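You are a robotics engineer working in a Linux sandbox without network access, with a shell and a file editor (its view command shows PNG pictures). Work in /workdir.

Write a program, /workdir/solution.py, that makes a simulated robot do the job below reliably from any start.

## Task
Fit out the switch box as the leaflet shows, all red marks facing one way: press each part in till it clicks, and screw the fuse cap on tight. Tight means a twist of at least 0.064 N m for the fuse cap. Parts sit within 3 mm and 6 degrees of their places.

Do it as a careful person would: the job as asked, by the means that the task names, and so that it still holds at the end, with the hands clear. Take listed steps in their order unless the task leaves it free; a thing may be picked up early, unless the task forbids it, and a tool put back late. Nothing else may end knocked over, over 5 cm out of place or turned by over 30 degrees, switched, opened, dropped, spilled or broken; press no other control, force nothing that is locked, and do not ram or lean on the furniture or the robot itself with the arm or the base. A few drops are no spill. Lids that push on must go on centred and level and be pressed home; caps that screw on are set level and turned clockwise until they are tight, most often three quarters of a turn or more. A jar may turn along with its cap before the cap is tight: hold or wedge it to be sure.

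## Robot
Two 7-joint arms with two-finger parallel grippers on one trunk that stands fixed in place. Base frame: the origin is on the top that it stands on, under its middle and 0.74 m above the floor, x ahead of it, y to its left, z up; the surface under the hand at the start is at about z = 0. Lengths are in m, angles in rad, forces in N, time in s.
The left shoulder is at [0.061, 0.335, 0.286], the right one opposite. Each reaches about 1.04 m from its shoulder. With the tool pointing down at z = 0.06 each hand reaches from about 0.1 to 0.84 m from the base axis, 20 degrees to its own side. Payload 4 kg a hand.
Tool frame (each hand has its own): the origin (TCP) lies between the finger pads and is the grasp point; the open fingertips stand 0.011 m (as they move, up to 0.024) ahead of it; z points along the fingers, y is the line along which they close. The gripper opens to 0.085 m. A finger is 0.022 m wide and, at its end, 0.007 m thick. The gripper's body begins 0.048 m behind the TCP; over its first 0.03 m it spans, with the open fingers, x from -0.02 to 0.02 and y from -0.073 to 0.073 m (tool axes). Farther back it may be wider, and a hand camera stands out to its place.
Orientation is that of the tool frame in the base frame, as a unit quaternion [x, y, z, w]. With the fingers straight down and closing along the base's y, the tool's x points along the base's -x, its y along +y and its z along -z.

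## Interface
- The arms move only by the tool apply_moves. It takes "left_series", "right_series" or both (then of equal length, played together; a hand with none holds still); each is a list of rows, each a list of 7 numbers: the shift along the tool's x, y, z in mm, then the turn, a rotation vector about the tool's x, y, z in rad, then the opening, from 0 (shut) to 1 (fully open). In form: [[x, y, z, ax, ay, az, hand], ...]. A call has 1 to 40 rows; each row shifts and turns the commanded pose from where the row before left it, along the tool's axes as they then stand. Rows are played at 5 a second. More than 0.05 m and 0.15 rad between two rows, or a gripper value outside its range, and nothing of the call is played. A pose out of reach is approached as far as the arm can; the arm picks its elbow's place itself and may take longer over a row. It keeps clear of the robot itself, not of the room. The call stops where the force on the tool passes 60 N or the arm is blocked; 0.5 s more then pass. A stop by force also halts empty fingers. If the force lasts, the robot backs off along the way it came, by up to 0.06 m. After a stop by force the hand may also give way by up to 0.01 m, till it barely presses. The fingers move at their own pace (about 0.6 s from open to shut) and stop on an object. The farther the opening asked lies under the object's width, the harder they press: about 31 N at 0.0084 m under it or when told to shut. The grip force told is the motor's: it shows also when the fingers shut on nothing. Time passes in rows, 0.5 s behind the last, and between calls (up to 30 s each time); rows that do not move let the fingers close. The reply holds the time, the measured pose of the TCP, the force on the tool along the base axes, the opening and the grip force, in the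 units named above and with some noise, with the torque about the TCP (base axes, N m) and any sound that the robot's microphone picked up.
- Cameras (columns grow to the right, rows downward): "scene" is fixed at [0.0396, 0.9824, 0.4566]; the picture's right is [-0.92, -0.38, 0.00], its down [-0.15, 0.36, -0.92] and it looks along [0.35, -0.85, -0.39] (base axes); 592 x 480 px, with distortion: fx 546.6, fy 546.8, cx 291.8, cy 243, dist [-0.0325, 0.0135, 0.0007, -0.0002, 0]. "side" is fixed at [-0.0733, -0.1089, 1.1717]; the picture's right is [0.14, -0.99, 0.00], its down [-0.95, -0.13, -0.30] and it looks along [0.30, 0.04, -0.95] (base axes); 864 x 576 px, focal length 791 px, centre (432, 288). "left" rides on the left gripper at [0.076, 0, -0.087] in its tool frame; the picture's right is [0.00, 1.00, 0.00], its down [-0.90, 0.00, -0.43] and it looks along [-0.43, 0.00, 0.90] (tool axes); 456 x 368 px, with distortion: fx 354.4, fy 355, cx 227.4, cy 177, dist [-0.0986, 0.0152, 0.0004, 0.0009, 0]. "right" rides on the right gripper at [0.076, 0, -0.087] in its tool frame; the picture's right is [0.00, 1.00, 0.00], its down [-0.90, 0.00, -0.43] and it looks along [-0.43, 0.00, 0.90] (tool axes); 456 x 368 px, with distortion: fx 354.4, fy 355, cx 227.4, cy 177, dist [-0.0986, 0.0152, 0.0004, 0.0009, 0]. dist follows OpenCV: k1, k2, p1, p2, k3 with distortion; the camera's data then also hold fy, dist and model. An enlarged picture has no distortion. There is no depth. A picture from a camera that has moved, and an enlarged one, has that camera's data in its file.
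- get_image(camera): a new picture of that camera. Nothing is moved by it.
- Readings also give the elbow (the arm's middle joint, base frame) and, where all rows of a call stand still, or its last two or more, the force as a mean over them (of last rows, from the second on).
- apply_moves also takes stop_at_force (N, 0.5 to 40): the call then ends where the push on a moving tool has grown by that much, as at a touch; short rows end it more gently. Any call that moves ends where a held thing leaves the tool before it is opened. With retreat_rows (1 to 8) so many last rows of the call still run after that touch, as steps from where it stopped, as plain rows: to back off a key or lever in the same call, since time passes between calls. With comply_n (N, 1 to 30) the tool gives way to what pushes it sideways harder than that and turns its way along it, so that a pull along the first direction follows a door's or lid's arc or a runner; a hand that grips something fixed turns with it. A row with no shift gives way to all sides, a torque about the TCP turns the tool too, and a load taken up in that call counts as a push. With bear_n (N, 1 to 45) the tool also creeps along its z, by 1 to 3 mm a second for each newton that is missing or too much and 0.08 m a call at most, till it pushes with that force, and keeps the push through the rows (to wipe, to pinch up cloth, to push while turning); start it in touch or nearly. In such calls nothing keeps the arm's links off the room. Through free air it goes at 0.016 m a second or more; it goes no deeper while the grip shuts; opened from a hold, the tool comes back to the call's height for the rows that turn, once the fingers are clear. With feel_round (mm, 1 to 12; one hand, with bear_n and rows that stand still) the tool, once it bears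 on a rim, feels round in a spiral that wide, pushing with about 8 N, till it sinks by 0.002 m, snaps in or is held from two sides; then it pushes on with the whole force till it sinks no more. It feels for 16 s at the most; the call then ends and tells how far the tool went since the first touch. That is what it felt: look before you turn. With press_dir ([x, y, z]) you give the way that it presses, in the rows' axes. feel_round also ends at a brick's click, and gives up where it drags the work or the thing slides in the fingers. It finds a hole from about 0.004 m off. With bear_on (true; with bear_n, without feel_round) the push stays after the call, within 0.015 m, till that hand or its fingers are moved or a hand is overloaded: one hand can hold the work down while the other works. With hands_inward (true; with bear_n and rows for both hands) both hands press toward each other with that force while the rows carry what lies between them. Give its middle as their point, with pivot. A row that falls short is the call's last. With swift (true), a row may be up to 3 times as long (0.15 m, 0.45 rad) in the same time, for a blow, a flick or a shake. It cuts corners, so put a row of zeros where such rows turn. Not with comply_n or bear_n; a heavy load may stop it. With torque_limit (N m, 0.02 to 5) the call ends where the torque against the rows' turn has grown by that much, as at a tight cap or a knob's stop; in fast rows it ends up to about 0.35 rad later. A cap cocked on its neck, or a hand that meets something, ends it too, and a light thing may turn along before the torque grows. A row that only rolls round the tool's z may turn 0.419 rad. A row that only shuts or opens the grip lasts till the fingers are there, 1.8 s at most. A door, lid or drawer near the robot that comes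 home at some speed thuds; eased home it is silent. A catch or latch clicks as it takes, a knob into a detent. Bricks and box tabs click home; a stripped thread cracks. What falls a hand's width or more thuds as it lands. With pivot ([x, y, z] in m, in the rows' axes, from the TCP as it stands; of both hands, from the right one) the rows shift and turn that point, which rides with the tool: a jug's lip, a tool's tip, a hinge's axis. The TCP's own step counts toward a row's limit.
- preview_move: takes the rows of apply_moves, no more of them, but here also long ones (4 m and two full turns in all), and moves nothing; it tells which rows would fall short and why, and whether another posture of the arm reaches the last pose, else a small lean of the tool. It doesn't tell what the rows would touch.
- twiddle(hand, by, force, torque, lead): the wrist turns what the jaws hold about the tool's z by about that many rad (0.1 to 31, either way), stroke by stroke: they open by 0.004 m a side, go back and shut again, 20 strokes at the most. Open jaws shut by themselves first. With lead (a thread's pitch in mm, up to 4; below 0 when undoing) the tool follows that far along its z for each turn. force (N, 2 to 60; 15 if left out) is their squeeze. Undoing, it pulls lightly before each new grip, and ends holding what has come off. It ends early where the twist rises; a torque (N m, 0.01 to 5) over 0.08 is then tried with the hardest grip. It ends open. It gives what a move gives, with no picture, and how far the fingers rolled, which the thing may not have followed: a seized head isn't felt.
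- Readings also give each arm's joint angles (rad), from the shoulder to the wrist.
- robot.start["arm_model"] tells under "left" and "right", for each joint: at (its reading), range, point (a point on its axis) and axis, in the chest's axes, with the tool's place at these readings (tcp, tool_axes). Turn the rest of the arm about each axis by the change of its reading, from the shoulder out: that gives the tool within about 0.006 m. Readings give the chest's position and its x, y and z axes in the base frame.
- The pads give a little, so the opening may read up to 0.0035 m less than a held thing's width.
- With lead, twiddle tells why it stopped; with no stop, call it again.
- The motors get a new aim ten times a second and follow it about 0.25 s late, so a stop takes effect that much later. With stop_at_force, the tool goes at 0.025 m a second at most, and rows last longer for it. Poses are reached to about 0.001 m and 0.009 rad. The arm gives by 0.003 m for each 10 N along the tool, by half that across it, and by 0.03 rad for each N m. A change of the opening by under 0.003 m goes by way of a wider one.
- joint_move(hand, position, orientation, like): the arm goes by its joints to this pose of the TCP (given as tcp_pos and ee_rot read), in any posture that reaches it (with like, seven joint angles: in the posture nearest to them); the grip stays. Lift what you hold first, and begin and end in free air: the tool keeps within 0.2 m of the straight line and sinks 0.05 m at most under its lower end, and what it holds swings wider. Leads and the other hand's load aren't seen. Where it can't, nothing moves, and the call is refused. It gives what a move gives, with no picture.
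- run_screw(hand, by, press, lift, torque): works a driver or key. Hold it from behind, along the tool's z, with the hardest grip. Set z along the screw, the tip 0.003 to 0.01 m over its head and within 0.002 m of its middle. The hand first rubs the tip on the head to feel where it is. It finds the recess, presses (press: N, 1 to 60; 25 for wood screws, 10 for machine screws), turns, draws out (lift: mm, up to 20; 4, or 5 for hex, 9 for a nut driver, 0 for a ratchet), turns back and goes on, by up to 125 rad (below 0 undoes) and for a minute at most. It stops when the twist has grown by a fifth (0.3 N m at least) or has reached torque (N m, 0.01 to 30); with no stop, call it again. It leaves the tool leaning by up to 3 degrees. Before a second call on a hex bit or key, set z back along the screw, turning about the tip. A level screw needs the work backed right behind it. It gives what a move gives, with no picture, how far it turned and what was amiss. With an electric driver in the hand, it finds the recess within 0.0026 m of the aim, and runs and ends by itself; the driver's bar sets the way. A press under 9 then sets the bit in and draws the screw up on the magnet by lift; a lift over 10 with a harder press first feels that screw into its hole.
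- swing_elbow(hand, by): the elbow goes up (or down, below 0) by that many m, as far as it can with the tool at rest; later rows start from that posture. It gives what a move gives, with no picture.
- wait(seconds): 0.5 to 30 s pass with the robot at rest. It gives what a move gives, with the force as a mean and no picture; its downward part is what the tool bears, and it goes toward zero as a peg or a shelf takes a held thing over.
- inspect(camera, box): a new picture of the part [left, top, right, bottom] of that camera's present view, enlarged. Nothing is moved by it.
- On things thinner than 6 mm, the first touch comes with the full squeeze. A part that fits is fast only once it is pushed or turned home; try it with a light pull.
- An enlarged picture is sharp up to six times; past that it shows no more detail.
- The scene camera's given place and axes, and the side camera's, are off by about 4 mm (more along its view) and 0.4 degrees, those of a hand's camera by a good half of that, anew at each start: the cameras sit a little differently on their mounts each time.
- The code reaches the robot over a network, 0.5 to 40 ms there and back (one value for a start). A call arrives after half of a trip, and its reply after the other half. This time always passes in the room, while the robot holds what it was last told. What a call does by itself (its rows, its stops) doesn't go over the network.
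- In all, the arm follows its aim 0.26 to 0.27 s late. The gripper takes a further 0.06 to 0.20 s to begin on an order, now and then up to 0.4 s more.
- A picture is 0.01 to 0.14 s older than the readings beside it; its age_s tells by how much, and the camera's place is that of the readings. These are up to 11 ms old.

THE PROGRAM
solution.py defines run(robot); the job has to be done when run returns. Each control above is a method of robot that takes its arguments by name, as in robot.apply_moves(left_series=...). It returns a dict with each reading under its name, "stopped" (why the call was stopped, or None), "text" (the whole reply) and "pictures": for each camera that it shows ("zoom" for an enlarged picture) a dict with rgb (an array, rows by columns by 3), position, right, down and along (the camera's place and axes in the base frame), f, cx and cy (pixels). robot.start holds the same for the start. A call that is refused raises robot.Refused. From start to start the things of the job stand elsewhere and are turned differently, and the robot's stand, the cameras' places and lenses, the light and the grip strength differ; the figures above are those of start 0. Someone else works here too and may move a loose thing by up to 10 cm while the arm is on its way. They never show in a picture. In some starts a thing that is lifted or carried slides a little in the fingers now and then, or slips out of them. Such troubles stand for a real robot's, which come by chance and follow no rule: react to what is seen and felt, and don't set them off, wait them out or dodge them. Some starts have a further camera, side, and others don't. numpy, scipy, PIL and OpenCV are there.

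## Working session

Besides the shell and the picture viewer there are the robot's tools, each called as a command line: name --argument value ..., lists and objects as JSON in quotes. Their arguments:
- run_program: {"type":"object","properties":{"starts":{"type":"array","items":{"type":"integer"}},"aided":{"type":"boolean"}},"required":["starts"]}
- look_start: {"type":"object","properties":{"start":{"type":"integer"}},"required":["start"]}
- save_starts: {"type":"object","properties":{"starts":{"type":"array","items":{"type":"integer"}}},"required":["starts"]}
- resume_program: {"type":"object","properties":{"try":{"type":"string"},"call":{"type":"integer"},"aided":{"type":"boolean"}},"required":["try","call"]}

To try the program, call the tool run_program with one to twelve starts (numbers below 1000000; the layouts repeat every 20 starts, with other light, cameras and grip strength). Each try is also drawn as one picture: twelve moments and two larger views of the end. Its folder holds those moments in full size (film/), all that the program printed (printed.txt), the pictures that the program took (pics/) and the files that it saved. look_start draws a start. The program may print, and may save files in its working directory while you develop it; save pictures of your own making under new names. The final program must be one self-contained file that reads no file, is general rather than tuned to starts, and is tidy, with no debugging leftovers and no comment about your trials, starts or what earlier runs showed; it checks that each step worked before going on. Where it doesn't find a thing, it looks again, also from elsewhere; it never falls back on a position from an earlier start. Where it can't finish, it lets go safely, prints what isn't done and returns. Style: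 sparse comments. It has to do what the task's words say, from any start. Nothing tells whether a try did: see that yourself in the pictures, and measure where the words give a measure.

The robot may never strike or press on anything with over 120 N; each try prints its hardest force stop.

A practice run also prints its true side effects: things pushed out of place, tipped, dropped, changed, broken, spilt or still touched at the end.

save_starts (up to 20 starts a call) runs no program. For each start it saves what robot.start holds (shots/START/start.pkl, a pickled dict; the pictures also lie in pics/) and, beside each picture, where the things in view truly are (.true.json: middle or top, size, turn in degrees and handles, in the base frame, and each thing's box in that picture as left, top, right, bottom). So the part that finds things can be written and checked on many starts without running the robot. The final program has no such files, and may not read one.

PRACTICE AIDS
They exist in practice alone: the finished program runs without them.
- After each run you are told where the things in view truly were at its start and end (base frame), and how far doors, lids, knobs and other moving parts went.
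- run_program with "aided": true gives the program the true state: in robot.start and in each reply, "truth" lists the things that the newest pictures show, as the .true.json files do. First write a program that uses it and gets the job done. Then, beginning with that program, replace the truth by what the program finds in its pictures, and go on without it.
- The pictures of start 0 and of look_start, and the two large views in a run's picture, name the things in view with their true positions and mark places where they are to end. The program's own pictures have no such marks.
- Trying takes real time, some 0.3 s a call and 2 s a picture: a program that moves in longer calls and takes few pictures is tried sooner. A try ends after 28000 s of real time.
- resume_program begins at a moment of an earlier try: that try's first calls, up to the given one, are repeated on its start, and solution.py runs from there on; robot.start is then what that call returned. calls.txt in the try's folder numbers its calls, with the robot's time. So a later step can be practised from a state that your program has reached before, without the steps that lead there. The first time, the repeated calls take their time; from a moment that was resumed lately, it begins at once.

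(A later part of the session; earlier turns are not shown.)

View /tmp/m.png

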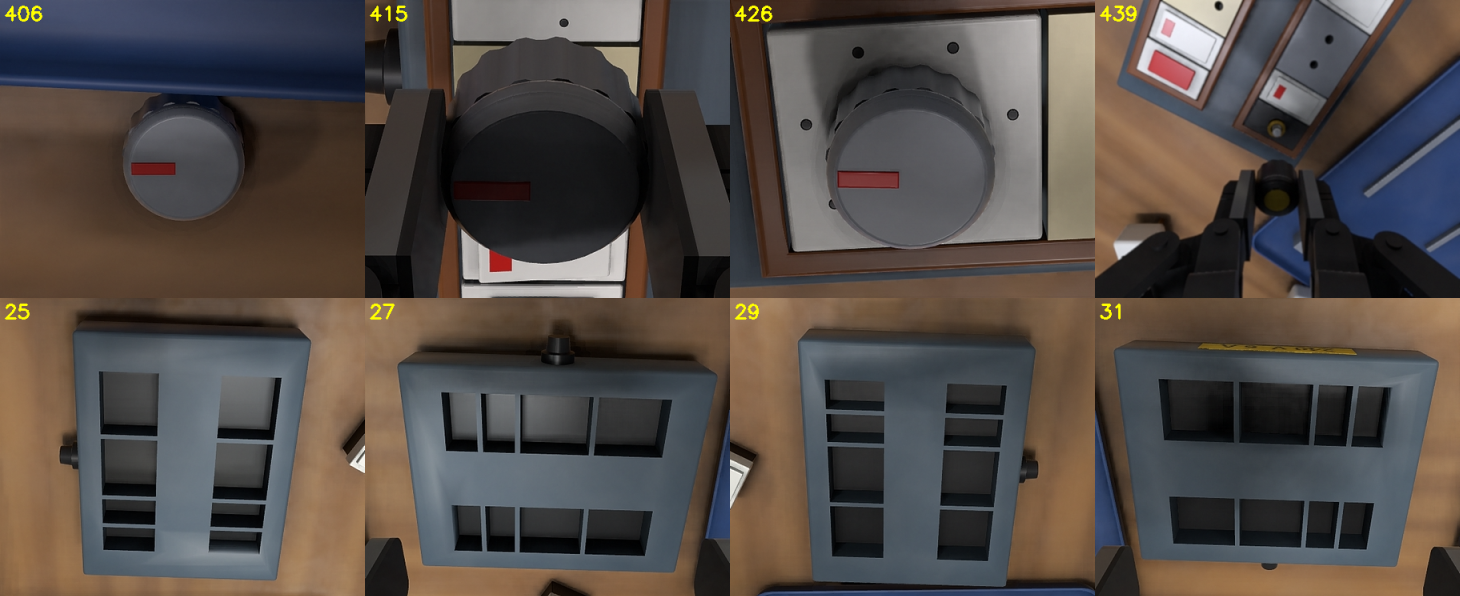

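```bash
cd /workdir; wc -l src/*.py; cat src/scout.py
```

```text
   138 src/arm.py
   167 src/find.py
   377 src/geom.py
    33 src/hand.py
   315 src/job.py
    55 src/kin.py
    70 src/parts.py
   175 src/plan.py
   170 src/room.py
   344 src/scout.py
   146 src/see.py
  1990 total
from plan import *

LOOKS = 40
BOX_TOP = 0.042
# Heights at which a fallen part may rest on the box and on the rack.
TOPS = {'box': (0.03, 0.045), 'rack': (0.006, 0.023)}
# Heights at which ground must be seen free to count as bare: some parts stand on thin pins.
LEVELS = (0.004, 0.022)


def cells(P):
    return tuple(np.moveaxis(((P - GROUND[0, 0]) / CELL)[..., :2].round().astype(int).clip(0, np.array(GROUND.shape[:2]) - 1), -1, 0))


def around(p, radius):
    return p + np.concatenate([level(ring(r, 12), 0) for r in np.arange(0, radius, 0.004)])


class Scout:
    """Finds things with the hand cameras and keeps track of them."""

    def __init__(self, room):
        self.room, self.wanted, self.box_used = room, dict(PARTS), False
        self.doubt()

    def doubt(self, spot=None):
        """Forgets which ground was seen bare, so that it is looked over anew, first round the spot."""
        self.clear = np.zeros((*GROUND.shape[:2], len(LEVELS)), bool)
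        self.odd, self.interest = np.zeros(GROUND.shape[:2], np.float32), np.ones(GROUND.shape[:2], np.float32)
        self.top_views = collections.defaultdict(list)
        if spot is not None:
            self.odd += np.exp(-np.linalg.norm(GROUND - spot * (X + Y), axis=2) / 0.08)

    def look(self, arm, P=None, pad=0, at=None):
        """A picture in which all known things but the one looked at count as being in the way."""
        view = arm.picture(P, pad)
        others = [thing for thing in self.room.things + [arm.held] if thing and thing is not at and thing.solid]
        view.blockers = [(gripper(arm.gap, False), arm.T, 0.001)] + [(thing.shape, thing.T, -0.0005) for thing in others]
        for shape, T, _ in view.blockers[:1] + [(t.shape, t.T, 0) for t in others if t.kind in ('trunk', 'arm base') or t is arm.held]:
            view.open[view.cover(shape, T, int(view.f / 100))] = 0
        if self.box_used and at is not self.room.box:
            view.account_for(self.room.box.shape, self.room.box.T)
        return view

    def visit(self, spot, distance, arms=None, eyes=()):
        """Brings a camera to where it sees the spot well, from another side than the given eyes."""
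        room, found, tries = self.room, [], 0
        for arm in arms or room.arms:
            if not arm.held:
                arm.grip(WIDEST)
        R = np.array([rot(Z, turn) @ rot(Y, lean) @ DOWN for turn in np.arange(24) * np.pi / 12 for lean in (0, 0.25, -0.25)])
        for arm in arms or room.arms:
            for far in (1, 1.25, 1.6):
                T = np.array([pose(r, spot - r @ (arm.camera[:3, 3] + arm.camera[:3, 2] * distance * far)) for r in R])
                T = aloft(T, arm.outline())
                q, valid = arm.chain.solve(T)
                eye = (T @ arm.camera)[:, :3, 3]
                cost = 0.3 * np.abs(q - arm.q).max(1) + 4 * np.arccos(-T[:, 2, 2].clip(-1, 1)) + 3 * (far - 1) + (arm is not room.active)
                cost += 5 * max(np.linalg.norm(spot[:2] - arm.chain.shoulder[:2]) - 0.55, 0)
                cost += sum(3 * np.maximum(unit((eye - spot)[:, :2]) @ unit((other - spot)[:2]), 0) for other in eyes)
                found += [(cost[i], arm, T[i], q[i], eye[i]) for i in np.flatnonzero(valid)]
        target = spot + level(ring(0.03, 6), 0.01)
        for i, (cost, arm, T, q, eye) in enumerate(found):
            hidden = sum(t.shape.hides(apply(inv(t.T), target), apply(inv(t.T), eye)).mean() for t in room.of('leaflet', 'trunk', 'arm base'))
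            found[i] = cost + 8 * hidden, arm, T, q
        for _, arm, T, q in sorted(found, key=lambda option: option[0]):
            if room.spare(arm, q[None], arm.outline())[0] > 0.025:
                try:
                    room.travel(arm, T)
                    return arm
                except Trouble:
                    tries += 1
                    if tries > 3:
                        raise
        raise Trouble('no place to look from')

    def survey(self):
        """Looks all round with both hands and finds the table, the leaflet, the box and the trays."""
        room, views = self.room, {}
        room.things = room.of('trunk', 'arm base')
        for arm in room.arms:
            arm.line(lifted(arm.T, 0.36 - arm.T[2, 3]))
        for arm, y in zip(room.arms, (0.28, -0.25)):
            T = np.array([pose(R @ DOWN, (0.3, y, 0.36)) for R in rot(Z, np.arange(5) * np.pi / 2.5)])
            q, valid = arm.chain.solve(T)
            views[arm] = []
            for i in np.argsort(-q[:, 6] * arm.q[6]):
                if valid[i] and room.route(arm, T[i]):
                    room.move(arm, T[i])
                    views[arm].append(self.look(arm))
        every = sum(views.values(), [])
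        room.table, top = find_table(every)
        leaflet = Thing('leaflet', find_leaflet(every, room.table, top))
        room.box = Thing('box', find_box(SHAPES['box'], every, GROUND[::5, ::5][self.inside(GROUND[::5, ::5])]))
        room.things += [leaflet, room.box]
        room.choose_homes()
        for arm in room.arms[::-1]:
            self.calibrate(arm)
            for view in views[arm]:
                view.correct(arm.mount, arm.gain)
        leaflet.T = refine(leaflet.shape, every, leaflet.T, FLAT, (8, 5, 3, 2))
        room.things += [Thing('tray', T) for T in find_trays(every)]
        if room.of('tray'):
            T = np.array([tray.T @ pose(R, 0.004 * Z) for tray in room.of('tray') for R in rot(Z, np.arange(4) * np.pi / 2)])
            rack = refine(SHAPES['rack'], every, search(SHAPES['rack'], every, T, 0.006, True, 2)[0][0], FLAT)
            room.things.append(Thing('rack', rack))
        self.expect()
        for view in every:
            self.note(view)

    def expect(self):
        """Supposes missing parts that are hard to spot to be at their places on the rack."""
        for rack, (kind, at) in itertools.product(self.room.of('rack'), RACK_PLACES):
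            guess = Thing(kind, rack.T @ pose(p=np.multiply(at, MM)), 0.6)
            if kind in self.missing() and all(np.linalg.norm(part.middle - guess.middle) > 0.03 for part in self.room.of(kind)):
                self.room.things.append(guess)

    def calibrate(self, arm):
        """Measures how the arm's camera sits on its mount and how it shows colours, by the box seen from all sides."""
        box = self.room.box
        for _ in range(4):
            views = []
            for distance in (0.42, 0.3, 0.42, 0.3):
                self.visit(box.middle, distance, [arm], [view.eye for view in views])
                views.append(self.look(arm, box.corners, 0.015, box))
            starts = [refine(box.shape, views, box.T @ pose(R), FLAT, (8, 5, 3)) for R in rot(Z, np.array([0, np.pi]))]
            T, mount = calibrate(box.shape, views, max(starts, key=lambda T: support(box.shape, views, T, 0.003)), FLAT)
            if min(support(box.shape, [view], T)[0] for view in views) > BOX_SEEN:
                box.T, arm.mount, arm.gain = T, mount, BOX_COLOUR / top_colour(box.shape, views, T)
                return
            self.find_box(arm)
        raise Trouble('the box was not made out')

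    def find_box(self, arm):
        box, eyes = self.room.box, []
        for _ in range(3):
            self.visit(box.middle, 0.42, [arm], eyes)
            view = self.look(arm, at=box)
            eyes.append(view.eye)
            T = find_box(box.shape, [view], GROUND[::3, ::3][np.linalg.norm(GROUND[::3, ::3] - box.middle, axis=2) < 0.2])
            if support(box.shape, [view], T, 0.002)[0] > BOX_SEEN:
                box.T = T
                return self.room.choose_homes()
        raise Trouble('the box was not found')

    def track_box(self, arm):
        """Measures where the box stands now; finds it anew, from higher up, if it has been moved."""
        box = self.room.box
        view = self.look(arm, at=box)
        T = refine(box.shape, [view], box.T, (0.003, 0.003, 1e-4, 1e-4, 1e-4, 0.01))
        there = support(box.shape, [view], T)[0] > BOX_SEEN
        if there:
            box.T = T
        else:
            self.find_box(arm)
        return there

    def inside(self, P, margin=0.02):
        return ((P[..., :2] > self.room.table[0] + margin) & (P[..., :2] < self.room.table[1] - margin)).all(-1)

    def missing(self):
        return [kind for kind, count in self.wanted.items() if sum(part.sure for part in self.room.of(kind)) < count]

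    def kinds(self, framing):
        """What an unknown thing may be. The fuse is too plain to be looked for unless it is missing."""
        return [kind for kind, count in self.wanted.items()
                if count and (kind == 'frame') == framing and not (kind == 'fuse' and self.room.of(kind))]

    def fresh(self, view, framing):
        """The patches in the view that nothing known explains and where no other view showed bare ground."""
        on_table = self.inside(view.ground(np.dstack(np.indices(view.open.shape, float)[::-1]), 0.015), 0.012)
        for P in blobs(view, unclaimed(view, self.room.things) & on_table, framing):
            inside = self.inside(P)
            if inside.mean() > 0.5:
                covered = [np.unique(np.c_[cells(view.ground(view.project(P[inside]), z))], axis=0) for z in LEVELS]
                if framing or any((~self.clear[(*covered[k].T, k)]).sum() > 2 for k in range(len(LEVELS))):
                    yield P[inside]

    def note(self, view):
        """Marks the ground that shows bare or odd, and drops parts that prove not to be there."""
        ground = bare(view) & (view.open > 0)
        for part in self.room.of(*PARTS):
            if part.kind not in ('frame', 'fuse') and view.pick(ground, apply(part.T, part.shape.spot)).mean() > 0.75:
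                self.forget(part)
        size = int(0.005 * view.f / view.eye[2]) | 1
        self.clear |= view.pick(cv2.erode(np.uint8(ground), np.ones((size, size))), GROUND[:, :, None] + np.outer(LEVELS, Z)) > 0
        for P in self.fresh(view, False):
            self.odd[cells(P)] = 1

    def forget(self, part):
        if part in self.room.things:
            self.room.things.remove(part)
        if part.sure:
            self.doubt(part.middle)
        else:
            self.clear[np.linalg.norm(GROUND - part.middle * (X + Y), axis=2) < 0.025] = True

    def settled(self, part):
        """The part set level on what it rests on, if it stands or is a fuse that lies."""
        view, shape, floor, found = part.views[-1], part.shape, self.room.floor(part.middle), []
        if part.kind in ('fuse', 'frame') and part.T[:3, 2] @ (2 * Z - unit(part.middle)) < 0:
            part.T = overturned(shape, part.T)
        R = rot(Z, np.arctan2(part.T[1, 0], part.T[0, 0]))
        if part.kind == 'fuse' and not part.upright:
            x, y, _ = np.diff(view.ground(view.project(apply(part.T, np.outer([0, 2], shape.middle))), part.middle[2]), axis=0)[0]
            R = rot(Z, np.arctan2(y, x)) @ rot(Y, np.pi / 2)
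        height = np.ptp(shape.corners @ R[2]) / 2
        for z in (0.054, 0.042, 0.023, 0.011, 0.004, 0) if part.upright or part.kind == 'fuse' else ():
            T = pose(R, view.ground(view.project(part.middle), z + height) - R @ shape.middle)
            foot = apply(T, shape.cloud[shape.cloud @ R[2] + T[2, 3] < z + MM])
            borne = any(((t.distance(foot - MM * Z) < 0) & (t.distance(foot + MM * Z) > 0)).any() for t in self.room.of('tray', 'rack', 'box'))
            if abs(z + height - part.middle[2]) < 0.012 and (borne or z == floor):
                found.append(judged(part.kind, T, part.views, FLAT))
        low = part.corners[:, 2].min() - floor
        if not found and len(part.views) == 1 and abs(low) < 0.008:
            part.T = shifted(part.T, view.ground(view.project(part.middle), part.middle[2] - low) - part.middle)
        part = next((thing for thing in found if thing.fit > max(t.fit for t in found + [part] * int(low > 0)) - 0.06), part)
        if part.kind == 'knob':
            part.T = striped(part.T, view)
        return part

    def make_out(self, views, P, kinds, earlier=(), floors=(0.002,), base=None):
        """The part at the points P that is neither a known thing nor a piece of the box or other base, if there is one."""
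        view, box, base = views[-1], self.room.box, base or self.room.box
        depth = np.linalg.norm(P - view.eye, axis=1).max() + 0.05
        baseless = unclaimed(view, [thing for thing in self.room.things if thing is not base and thing.distance(view.eye[None])[0] < depth])
        free = baseless & unclaimed(view, [base])

        def new(kind, T):
            P, share = skin(SHAPES[kind], T, view)
            on_top = (view.pick(baseless, P) & (P[:, 2] > BOX_TOP * (base is box)) & (base.distance(P) > 0)) @ share > 0.4
            least = 0 if kind == 'fuse holder' else 0.1  # It is as dark as the empty slots.
            return view.pick(free, P) @ share > 0.3 or on_top and np.mean([novelty(SHAPES[kind], v, T) for v in views]) > least

        part = identify(views, P, kinds, new, earlier, floors)
        if not part or any(leaflet.distance(part.middle[None])[0] < 0.018 for leaflet in self.room.of('leaflet')):
            return None
        if box.distance(part.middle[None] * (X + Y) + 0.02 * Z)[0] > 0 or new(part.kind, part.T):
            return self.settled(part)

    def scan_top(self, base):
        """Looks for a missing part on the box or the rack, with the help of the last looks at it."""
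        views = list(filter(None, self.top_views[base]))
        self.top_views[base].append(None)
        arm = self.visit(base.middle + 0.03 * Z, 0.32, eyes=[view.eye for view in views])
        if base.kind != 'box' or self.track_box(arm):
            view = self.top_views[base][-1] = self.look(arm, base.corners, 0.02)
            view.account_for(base.shape, base.T)
            x, y, _ = np.ogrid[tuple(slice(low, high, 0.003) for low, high in np.sort(base.shape.corners, axis=0)[[0, -1]].T)]
            P = apply(base.T, np.dstack(np.broadcast_arrays(x, y, TOPS[base.kind][-1])).reshape(-1, 3))
            part = self.make_out(views[-2:] + [view], P, self.missing(), (), TOPS[base.kind], base)
            self.room.things += [part] if part and part.fit > 0.5 else []
        self.scan(arm)

    def scan(self, arm):
        """Looks at the ground under the camera and, while parts are missing, makes out whatever is new on it."""
        room, view = self.room, self.look(arm)
        self.note(view)
        whole = cv2.erode(np.uint8(~view.cover(*view.blockers[0][:2], int(view.f / 100))), np.ones((9, 9)), borderValue=0)
        self.interest[view.pick(cv2.erode(whole * view.open, np.ones((45, 45)), borderValue=0), GROUND) > 0] *= 0.2
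        for framing in (True, False):
            for P in self.fresh(view, framing):
                if not set(self.missing()) & set(self.kinds(framing)) or not framing and not view.pick(whole, P).all():
                    continue
                close, area = view if framing else self.look(arm, P, 0.03), view.scale(P.mean(0)) ** -2
                for _ in range(3):
                    part = self.make_out([close], P, self.kinds(framing))
                    if not part or part.fit < 0.45:
                        break
                    room.things.append(part)
                    P = P[~close.pick(close.cover(part.shape, part.T, int(close.f / 150)), P)]
                    if not part.solid or len(P) * area < (300 if framing else 100) * MM ** 2:
                        break

    def examine(self, arm, part):
        """Looks closely at a part and puts what is really there in its place, if anything is."""
        view, framing = self.look(arm, part.corners, 0.02, part), part.kind == 'frame'
        self.room.things.remove(part)
        raised = part.corners[:, 2].min() > 0.02
        P = apply(part.T, part.shape.spot) if framing else around(part.middle, 0.025 if raised else 0.015)
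        floors = (0.03, BOX_TOP + 0.002, 0.056) if raised else (0.002,)
        seen = self.make_out([view], P, self.kinds(framing), [part], floors)
        if part.views and (raised if not seen else not seen.sure or seen.upright != part.upright):
            both = self.make_out(part.views[-2:] + [view], P, self.kinds(framing), [part, seen or part], floors)
            if not both or both.fit > min((seen or both).fit - 0.1, 0.62) and verdict(both.shape, [view], both.T)[0] > 0.5:
                seen = both
        if not seen or seen.fit < 0.52:
            self.forget(part)
            return None
        if seen.kind == part.kind:
            if seen.kind == 'fuse' and seen.T[:3, 2] @ part.T[:3, 2] < 0:
                seen.T = overturned(seen.shape, seen.T)
            rounded = seen.kind in ROUND and (seen.kind != 'knob' or seen.T[2, 2] < 0.9)
            seen.T = min(twins(seen.shape, seen.T, rounded), key=lambda T: np.abs(T - part.T).sum())
            seen.sure |= part.sure and seen.fit > 0.8 and seen.T[:3, 2] @ part.T[:3, 2] > 0.9
        seen.failed, seen.looks, seen.inverted = part.failed, part.looks, part.inverted
        self.room.things.append(seen)
        return seen

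    def unknown(self):
        """For each ground cell, how much it is worth a look."""
        unknown = np.uint8(self.inside(GROUND) & ~self.clear.all(2))
        for thing in self.room.things:
            if thing.kind != 'tray':
                for points, _ in thing.shape.solids:
                    hull = cv2.convexHull(np.int32(cells(apply(thing.T, points * MM))[::-1]).T.copy())
                    cv2.polylines(cv2.fillConvexPoly(unknown, hull, 0), [hull], True, 0, 5)
        return cv2.morphologyEx(unknown, cv2.MORPH_OPEN, np.ones((2, 2))) * self.interest

    def look_on(self):
        """Takes the most telling look: at a doubtful part, else at odd or unseen ground. If none is left, doubts all."""
        room, missing, unknown = self.room, self.missing(), self.unknown()
        odd, unseen = (cv2.GaussianBlur(m, (0, 0), 6) * 72 * np.pi for m in (unknown * self.odd, unknown))
        unsure = [part for part in room.of(*PARTS) if not part.sure and part.looks < 4]
        part = max(unsure, key=lambda part: part.fit + 0.2 * (part.kind in missing), default=None)
        bases = [base for base in room.of(*TOPS) if len(self.top_views[base])
                 < sum((self.odd[cells(base.middle)] > (0.08 if base is room.box else 0.3), odd.max() < 5, unseen.max() < 5))]
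        if part and (odd.max() < 5 or part.kind in missing):
            part.looks += 1
            arm = self.visit(part.middle, 0.3 if part.kind == 'frame' else 0.25, eyes=[view.eye for view in part.views])
            self.examine(arm, part)
            self.scan(arm)
        elif self.box_used and bases:
            self.scan_top(bases[0])
        elif unseen.max() > 5:
            spot = GROUND.reshape(-1, 3)[np.argmax(odd if odd.max() >= 5 else unseen)]
            self.interest[np.linalg.norm(GROUND - spot, axis=2) < 0.06] *= 0.3
            self.scan(self.visit(np.r_[spot[:2].clip(*room.table + [[0.12], [-0.12]]), 0], 0.34))
        else:
            room.things = [thing for thing in room.things if thing.sure]
            for part in room.of(*PARTS):
                part.sure, part.looks = False, 0
            self.doubt()
            self.expect()

    def seek(self, kind=None):
        """Looks about till all parts are known for sure, though not for long once the given kind is."""
        for look in range(LOOKS):
            if not self.missing():
                self.room.things = [thing for thing in self.room.things if thing.sure]
            if not self.missing() or look > 8 and any(part.sure for part in self.room.of(kind)):
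                return
            with contextlib.suppress(Trouble):
                self.look_on()
```

```bash
cd /workdir; cat src/job.py
```

```text
from scout import *

# The leaflet's steps: kind, place of its foot in the box's frame, and height of the foot where it first touches (mm).
Step = collections.namedtuple('Step', 'kind seat entry')
BACK_ROW = ('pilot lamp', 'narrow switch', 'three-pin socket', 'fan regulator')
FRONT_ROW = ('fuse holder', 'narrow switch', 'two-pin socket', 'wide switch')
STEPS = [Step(kind, (x, y, 24), 42) for y, row in zip(SLOT_Y, (BACK_ROW, FRONT_ROW)) for x, kind in zip(SLOT_X, row)]
STEPS += [Step('frame', (0, y, 42), 54) for y in SLOT_Y]
STEPS += [Step('fuse', (SLOT_X[0], SLOT_Y[1], 36), 60), Step('knob', (SLOT_X[3], SLOT_Y[0], 54), 65),
          Step('fuse cap', (SLOT_X[0], SLOT_Y[1], 58), 68),
          Step('adaptor', (SLOT_X[2], SLOT_Y[0], 38.5), 54), Step('night lamp', (SLOT_X[2], SLOT_Y[1], 38), 54)]
# Opening of the fingers, and height above the foot, at which the fingertips press a part home (mm).
PRESS = {kind: (37, 30) for kind in PARTS} | {'frame': (50, 10), 'fuse': (0, 31.7), 'knob': (0, 16.5), 'adaptor': (10, 48), 'night lamp': (0, 61)}
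SILENT = ('fuse', 'fuse cap')
# Parts that would unlatch their module if they were pulled out again.
RIDERS = ('knob', 'adaptor', 'night lamp')
CAP_TWIST, CAP_GRASP = 0.12, pose(DOWN, (0.005 + tip(0.022)) * Z)
ATTEMPTS = 20


class Job:
    def __init__(self, robot):
        self.room = Room(robot)
        self.scout, self.planner = Scout(self.room), Planner(self.room)
        self.todo, self.fitted, self.flips, self.turned, self.tight = list(STEPS), [], 0, 0, False

    def place(self, step):
        return self.room.box.T @ pose(p=np.multiply(step.seat, MM))

    def goals(self, step):
        """Poses in which the part may be let go at its seat, and their costs. The fuse may fall the last bit."""
        goals = twins(SHAPES[step.kind], self.place(step))
        if step.kind == 'fuse':
            return np.concatenate([lifted(goals, h) for h in (0.005, 0.01, 0.015)]), np.repeat([0, 0.4, 1], len(goals))
        return goals, np.zeros(len(goals))

    def pick(self, arm, part, grasp):
        """Takes the part up, unless a closer look shows that it is not as thought."""
        room, planned = self.room, part.T @ grasp
        part.failed.append((arm, planned))
        room.rise(arm)
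        arm.grip(WIDEST)
        room.travel(arm, backed(planned, STAND_OFF))
        seen = self.scout.examine(arm, part)
        self.scout.scan(arm)
        if seen not in room.things or not seen.sure:
            return False
        if seen.kind != part.kind or np.abs(seen.T - part.T)[:3].max(0) @ [1, 0, 1, 15] > 0.25:
            part.failed.pop()
            return False
        T, across = seen.T @ grasp, width(seen, grasp)
        opening, space = self.planner.opening(seen, grasp)
        if space < -0.0005:
            return False
        arm.grip(opening)
        arm.go(backed(T, 0.045))
        arm.line(T, 0.005, stop_at_force=5)
        if np.linalg.norm(arm.T[:3, 3] - T[:3, 3]) > 0.003:
            arm.line(backed(T, 0.06))
            raise Trouble(f'the fingers did not get round the {part.kind}')
        arm.grip(across - 0.015)
        off = inv(arm.T) @ T
        arm.held, arm.origin, arm.grasp = seen, seen.T, grasp @ inv(pose(rot(Y, rotvec(off[:3, :3])[1]), off[:3, 3] * (X + Z)))
        room.things.remove(seen)
        if arm.gap > across + 0.002 or not arm.holding or arm.line(lifted(arm.aim, 0.012), 0.004, stop_at_force=6):
            self.let_go(arm, opening)
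            self.scout.forget(seen)
            raise Trouble(f'the {part.kind} did not come up in the grip')
        room.rise(arm)
        return True

    def let_go(self, arm, opening):
        arm.held = None
        arm.grip(opening)
        arm.line(backed(arm.aim, 0.05), 0.015)
        self.room.rise(arm)

    def put_down(self, arm, goal):
        part = arm.held
        self.room.travel(arm, lifted(goal, 0.026) @ arm.grasp)
        arm.line(lifted(goal, -0.004) @ arm.grasp, 0.0013, stop_at_force=2.5)
        if part.T[2, 3] > goal[2, 3] + 0.009:
            arm.bear(8, feel_round=3)
        part.views, part.looks, part.sure = [], 0, part.upright
        part.inverted &= part.T[2, 2] > -0.3
        self.room.things.append(part)
        self.let_go(arm, arm.span + 0.008)

    def recover(self):
        """Frees both hands, putting back what they hold."""
        for arm in self.room.arms:
            if arm.held and not arm.holding:
                self.scout.forget(arm.held)
                arm.held = None
            self.room.rise(arm)
            if arm.held:
                self.put_down(arm, arm.origin)

    def choose(self, kind):
        """The best known part of the kind: first any that lies on the box; of the frames, the one that lies first on the rack."""
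        first = [rack.T @ [*np.multiply(RACK_PLACES[1][1], MM), 1] for rack in self.room.of('rack') if kind == 'frame']
        self.scout.seek(kind)
        parts = [part for part in self.room.of(kind) if part.sure]
        if not parts:
            raise Trouble(f'no {kind} was found')
        return max(parts, key=lambda part: part.fit - 0.1 * len(part.failed) + 3 * self.room.on_box(part) + 2 * part.inverted
                   + any(np.linalg.norm(part.T[:, 3] - at) < 0.04 for at in first))

    def shift(self, part, plan):
        arm, grasp, goal, _ = plan
        if self.pick(arm, part, grasp):
            self.put_down(arm, goal)

    def fetch(self, step):
        """Takes up a part so that it can be fitted, and gives the arm; or else moves it, or what is in the way, to a better place."""
        part = self.choose(step.kind)
        others = [thing for thing in self.room.of(*PARTS) if thing.sure and thing is not part]
        for thing in filter(self.room.on_box, others):
            if detour := self.planner.staging(thing):
                return self.shift(thing, detour)
        plan = None if part.inverted else self.planner.transfer(part, *self.goals(step), True)
        detour = None if plan and plan[3] < (7 if part.kind == 'fuse' else 3) else self.planner.staging(part)
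        if plan and (not detour or plan[3] < detour[3] + 1.5):
            return plan[0] if self.pick(plan[0], part, plan[1]) else None
        if detour:
            return self.shift(part, detour)
        for thing in sorted(others, key=lambda thing: thing.distance(part.corners).min()):
            if thing.distance(part.corners).min() < 0.07 and (detour := self.planner.staging(thing)):
                return self.shift(thing, detour)
        self.scout.forget(part)
        raise Trouble(f'no way to grip the {part.kind}')

    def line_up(self, arm, step):
        """Brings the held part to just over its seat, going by the newest pictures of the box; gives its goal."""
        room = self.room
        for _ in range(5):
            goal = self.planner.goal(arm, *self.goals(step))
            if goal is None:
                raise Trouble(f'the {step.kind} cannot be fitted as it is held')
            place = inv(room.box.T) @ goal
            room.travel(arm, aloft(goal @ arm.grasp, arm.outline()))
            if step.kind == 'knob':
                arm.grasp = inv(striped(arm.held.T, self.scout.look(arm, arm.held.corners, 0.005, arm.held))) @ arm.T
            for height in (13, 7):
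                if not self.scout.track_box(arm):
                    break
                goal = room.box.T @ place
                if self.planner.goal(arm, goal[None], np.zeros(1)) is None:
                    break
                arm.go(lifted(goal, (step.entry + height) * MM - goal[2, 3]) @ arm.grasp)
            else:
                return goal
        raise Trouble(f'the {step.kind} could not be lined up')

    def push_in(self, arm, goal, entry):
        """Lowers the held part and presses it home; tells whether it got there, and whether it clicked."""
        part, clicks = arm.held, self.room.clicks

        def state():
            clicked = self.room.clicks > clicks
            return part.T[2, 3] - goal[2, 3] < 0.004 + 0.0025 * clicked, clicked

        arm.line(lifted(goal, (entry + 0.0015 - goal[2, 3]) * (part.kind != 'fuse')) @ arm.grasp, 0.0013, stop_at_force=3)
        if part.kind != 'fuse':
            arm.bear(7, 14)
        if part.T[2, 3] > entry - 0.003:
            arm.bear(8, feel_round=3)
        for force in () if part.kind in SILENT else (12, 18, 25):
            if part.T[2, 3] < entry - 0.003 and not all(state()):
                arm.bear(force)
        return state()

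    def reach(self, arm, step, grasp, height):
        """Brings the empty hand to a height over a grasp of a fitted part, going by a new picture of the box; gives the grasp's pose."""
        self.room.travel(arm, aloft(self.place(step) @ grasp, arm.outline()))
        if not self.scout.track_box(arm):
            raise Trouble('the box has been moved')
        arm.go(lifted(self.place(step) @ grasp, height))
        return self.place(step) @ grasp

    def tighten(self, step):
        """Screws the cap on, stroke by stroke, till the twist rises. One that jams early sits cocked, and is undone."""
        arm, grasp, stroke = self.planner.stroke(self.place(step), CAP_GRASP)
        arm.grip(0.034)
        T, stopped = self.reach(arm, step, grasp, 0.025), None
        if arm.line(T, 0.004, stop_at_force=4):
            raise Trouble('the fingers did not get round the fuse cap')
        for _ in range(int(6 * np.pi / stroke)):
            arm.line(T)
            arm.go(T)
            stopped = arm.twiddle(stroke, 15, torque=CAP_TWIST)
            self.turned += abs(arm.readings['fingers rolled'])
            if stopped:
                break
        self.tight = 'torque' in (stopped or '') and self.turned > np.pi
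        if self.turned <= np.pi:
            arm.twiddle(-self.turned - 0.5, 30)
            self.turned = 0
        self.let_go(arm, 0.036)
        if not self.tight:
            raise Trouble('the fuse cap is not tight yet')

    def press(self, step):
        """Presses a fitted part home with the fingertips, on its rim or its top."""
        room, (gap, height), turn = self.room, np.multiply(PRESS[step.kind], MM), 0
        if step.kind == 'three-pin socket' and any(other.kind == 'adaptor' for other in self.fitted):
            gap, turn = 0.0425, np.pi / 2
        G = np.array([pose(rot(Z, turn + k * np.pi) @ rot(Y, lean) @ DOWN) @ pose(p=-tip(gap) * Z) for k in (0, 1) for lean in (0, 0.2, -0.2)])
        G = lifted(G, height + 0.011 * np.abs(G[:, 2, 0]))
        costs = [strain(arm, self.place(step) @ G, 0.05) + (arm is not room.active) * 0.1 for arm in room.arms]
        k, i = np.unravel_index(np.argmin(costs), np.shape(costs))
        arm, clicks = room.arms[k], room.clicks
        arm.grip(gap)
        arm.line(lifted(self.reach(arm, step, G[i], 0.022), -0.002), 0.0015, stop_at_force=4)
        for force in (4,) if step.kind == 'fuse' else (8, 16, 26):
            if room.clicks <= clicks:
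                arm.bear(force)
        room.rise(arm)

    def latch(self):
        """Presses parts home, the newest and those near it first, till every one has been heard to click."""
        newest, latching = self.fitted[-1], [step for step in self.fitted if step.kind not in SILENT]
        for step in sorted(latching, key=lambda step: np.linalg.norm(np.subtract(step.seat, newest.seat) * [1, 1, 0.1])):
            if self.room.clicks < len(latching):
                self.press(step)
        if self.room.clicks < len(latching):
            print(f'A click was not heard at the {newest.kind}, though all parts were pressed home.')
        self.room.readings['clicks'] = len(latching)

    def seated(self, arm, step, least=0.5):
        """Checks by eye that the part sits at its seat; if it does, it is ticked off and counts as a piece of the box."""
        box, shape, T = self.room.box, SHAPES[step.kind], self.place(step)
        view = self.scout.look(arm, apply(T, shape.corners), 0.01)
        if judged(step.kind, T, [view], (0.001, 0.001, 0.002, 0.01, 0.01, 0.02)).fit < least:
            return False
        solids, marks = ([(points + step.seat, paint) for points, paint in pieces] for pieces in (shape.solids, shape.marks))
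        box.shape = Shape(box.shape.solids + solids, box.shape.marks + marks, 2)
        self.todo.remove(step)
        self.fitted.append(step)
        self.scout.wanted[step.kind] -= 1
        return True

    def fell_in(self, step):
        """Whether a lost fuse has dropped into its holder."""
        arm = self.scout.visit(self.place(step)[:3, 3], 0.25)
        return self.scout.track_box(arm) and self.seated(arm, step)

    def fit(self):
        """Fits the next part. A frame that doesn't click on one row is tried on the other, and then turned over."""
        kind = self.todo[0].kind
        if kind == 'fuse' and kind in self.scout.missing() and self.fell_in(self.todo[0]):
            return True
        arm = self.fetch(self.todo[0])
        if not arm:
            return False
        steps = [step for step in self.todo if step.kind == kind] if kind == 'frame' else self.todo[:1]
        for step, last in zip(itertools.cycle(steps), (False, False, True)):
            home, clicked = self.push_in(arm, self.line_up(arm, step), step.entry * MM)
            if home and last and not clicked and kind == 'frame' and self.flips < 2:
                arm.held.inverted, self.flips = True, self.flips + 1
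            elif home and (clicked or last or kind in SILENT + RIDERS):
                break
            self.room.rise(arm)
        else:
            raise Trouble(f'the {kind} did not click in')
        if kind != 'fuse':
            arm.bear(3, 4)
        self.let_go(arm, arm.span + 0.007)
        if not self.seated(arm, step, 0.35 if clicked else 0.5):
            self.scout.doubt(self.place(step)[:3, 3])
            raise Trouble(f'the {kind} does not sit as it should')
        return True

    def persist(self, action, *arguments):
        """Tries an action till it no longer runs into trouble or asks to be done again."""
        for _ in range(ATTEMPTS):
            try:
                self.recover()
                if action(*arguments) is not False:
                    return
            except (Trouble, ArithmeticError, LookupError, ValueError, cv2.error) as trouble:
                print(f'Trying again: {trouble}.')
        raise Trouble('too many tries')

    def work(self):
        self.persist(self.scout.survey)
        self.persist(self.scout.seek)
        self.scout.box_used = True
        while self.todo:
            self.persist(self.fit)
            if self.fitted[-1].kind in SILENT:
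                self.persist(self.press if self.fitted[-1].kind == 'fuse' else self.tighten, self.fitted[-1])
            self.persist(self.latch)

    def finish(self):
        """Leaves the hands empty and clear; a part that can't be put back is set down where it is."""
        with contextlib.suppress(Trouble):
            self.recover()
        for arm in self.room.arms:
            if arm.holding:
                arm.line(lifted(arm.T, -arm.held.corners[:, 2].min()), 0.005, stop_at_force=3)
                self.let_go(arm, arm.span + 0.008)
        for arm in self.room.arms:
            self.room.park(arm)


def run(robot):
    job = Job(robot)
    for stage in (job.work, job.finish):
        try:
            stage()
        except Exception as trouble:
            print(f'Stopped: {trouble}.')
    left = [step.kind for step in job.todo] + ['tightening the fuse cap'] * (not job.tight)
    print(f'Not done: {", ".join(left)}.' if left else 'The switch box is fitted out.')
```

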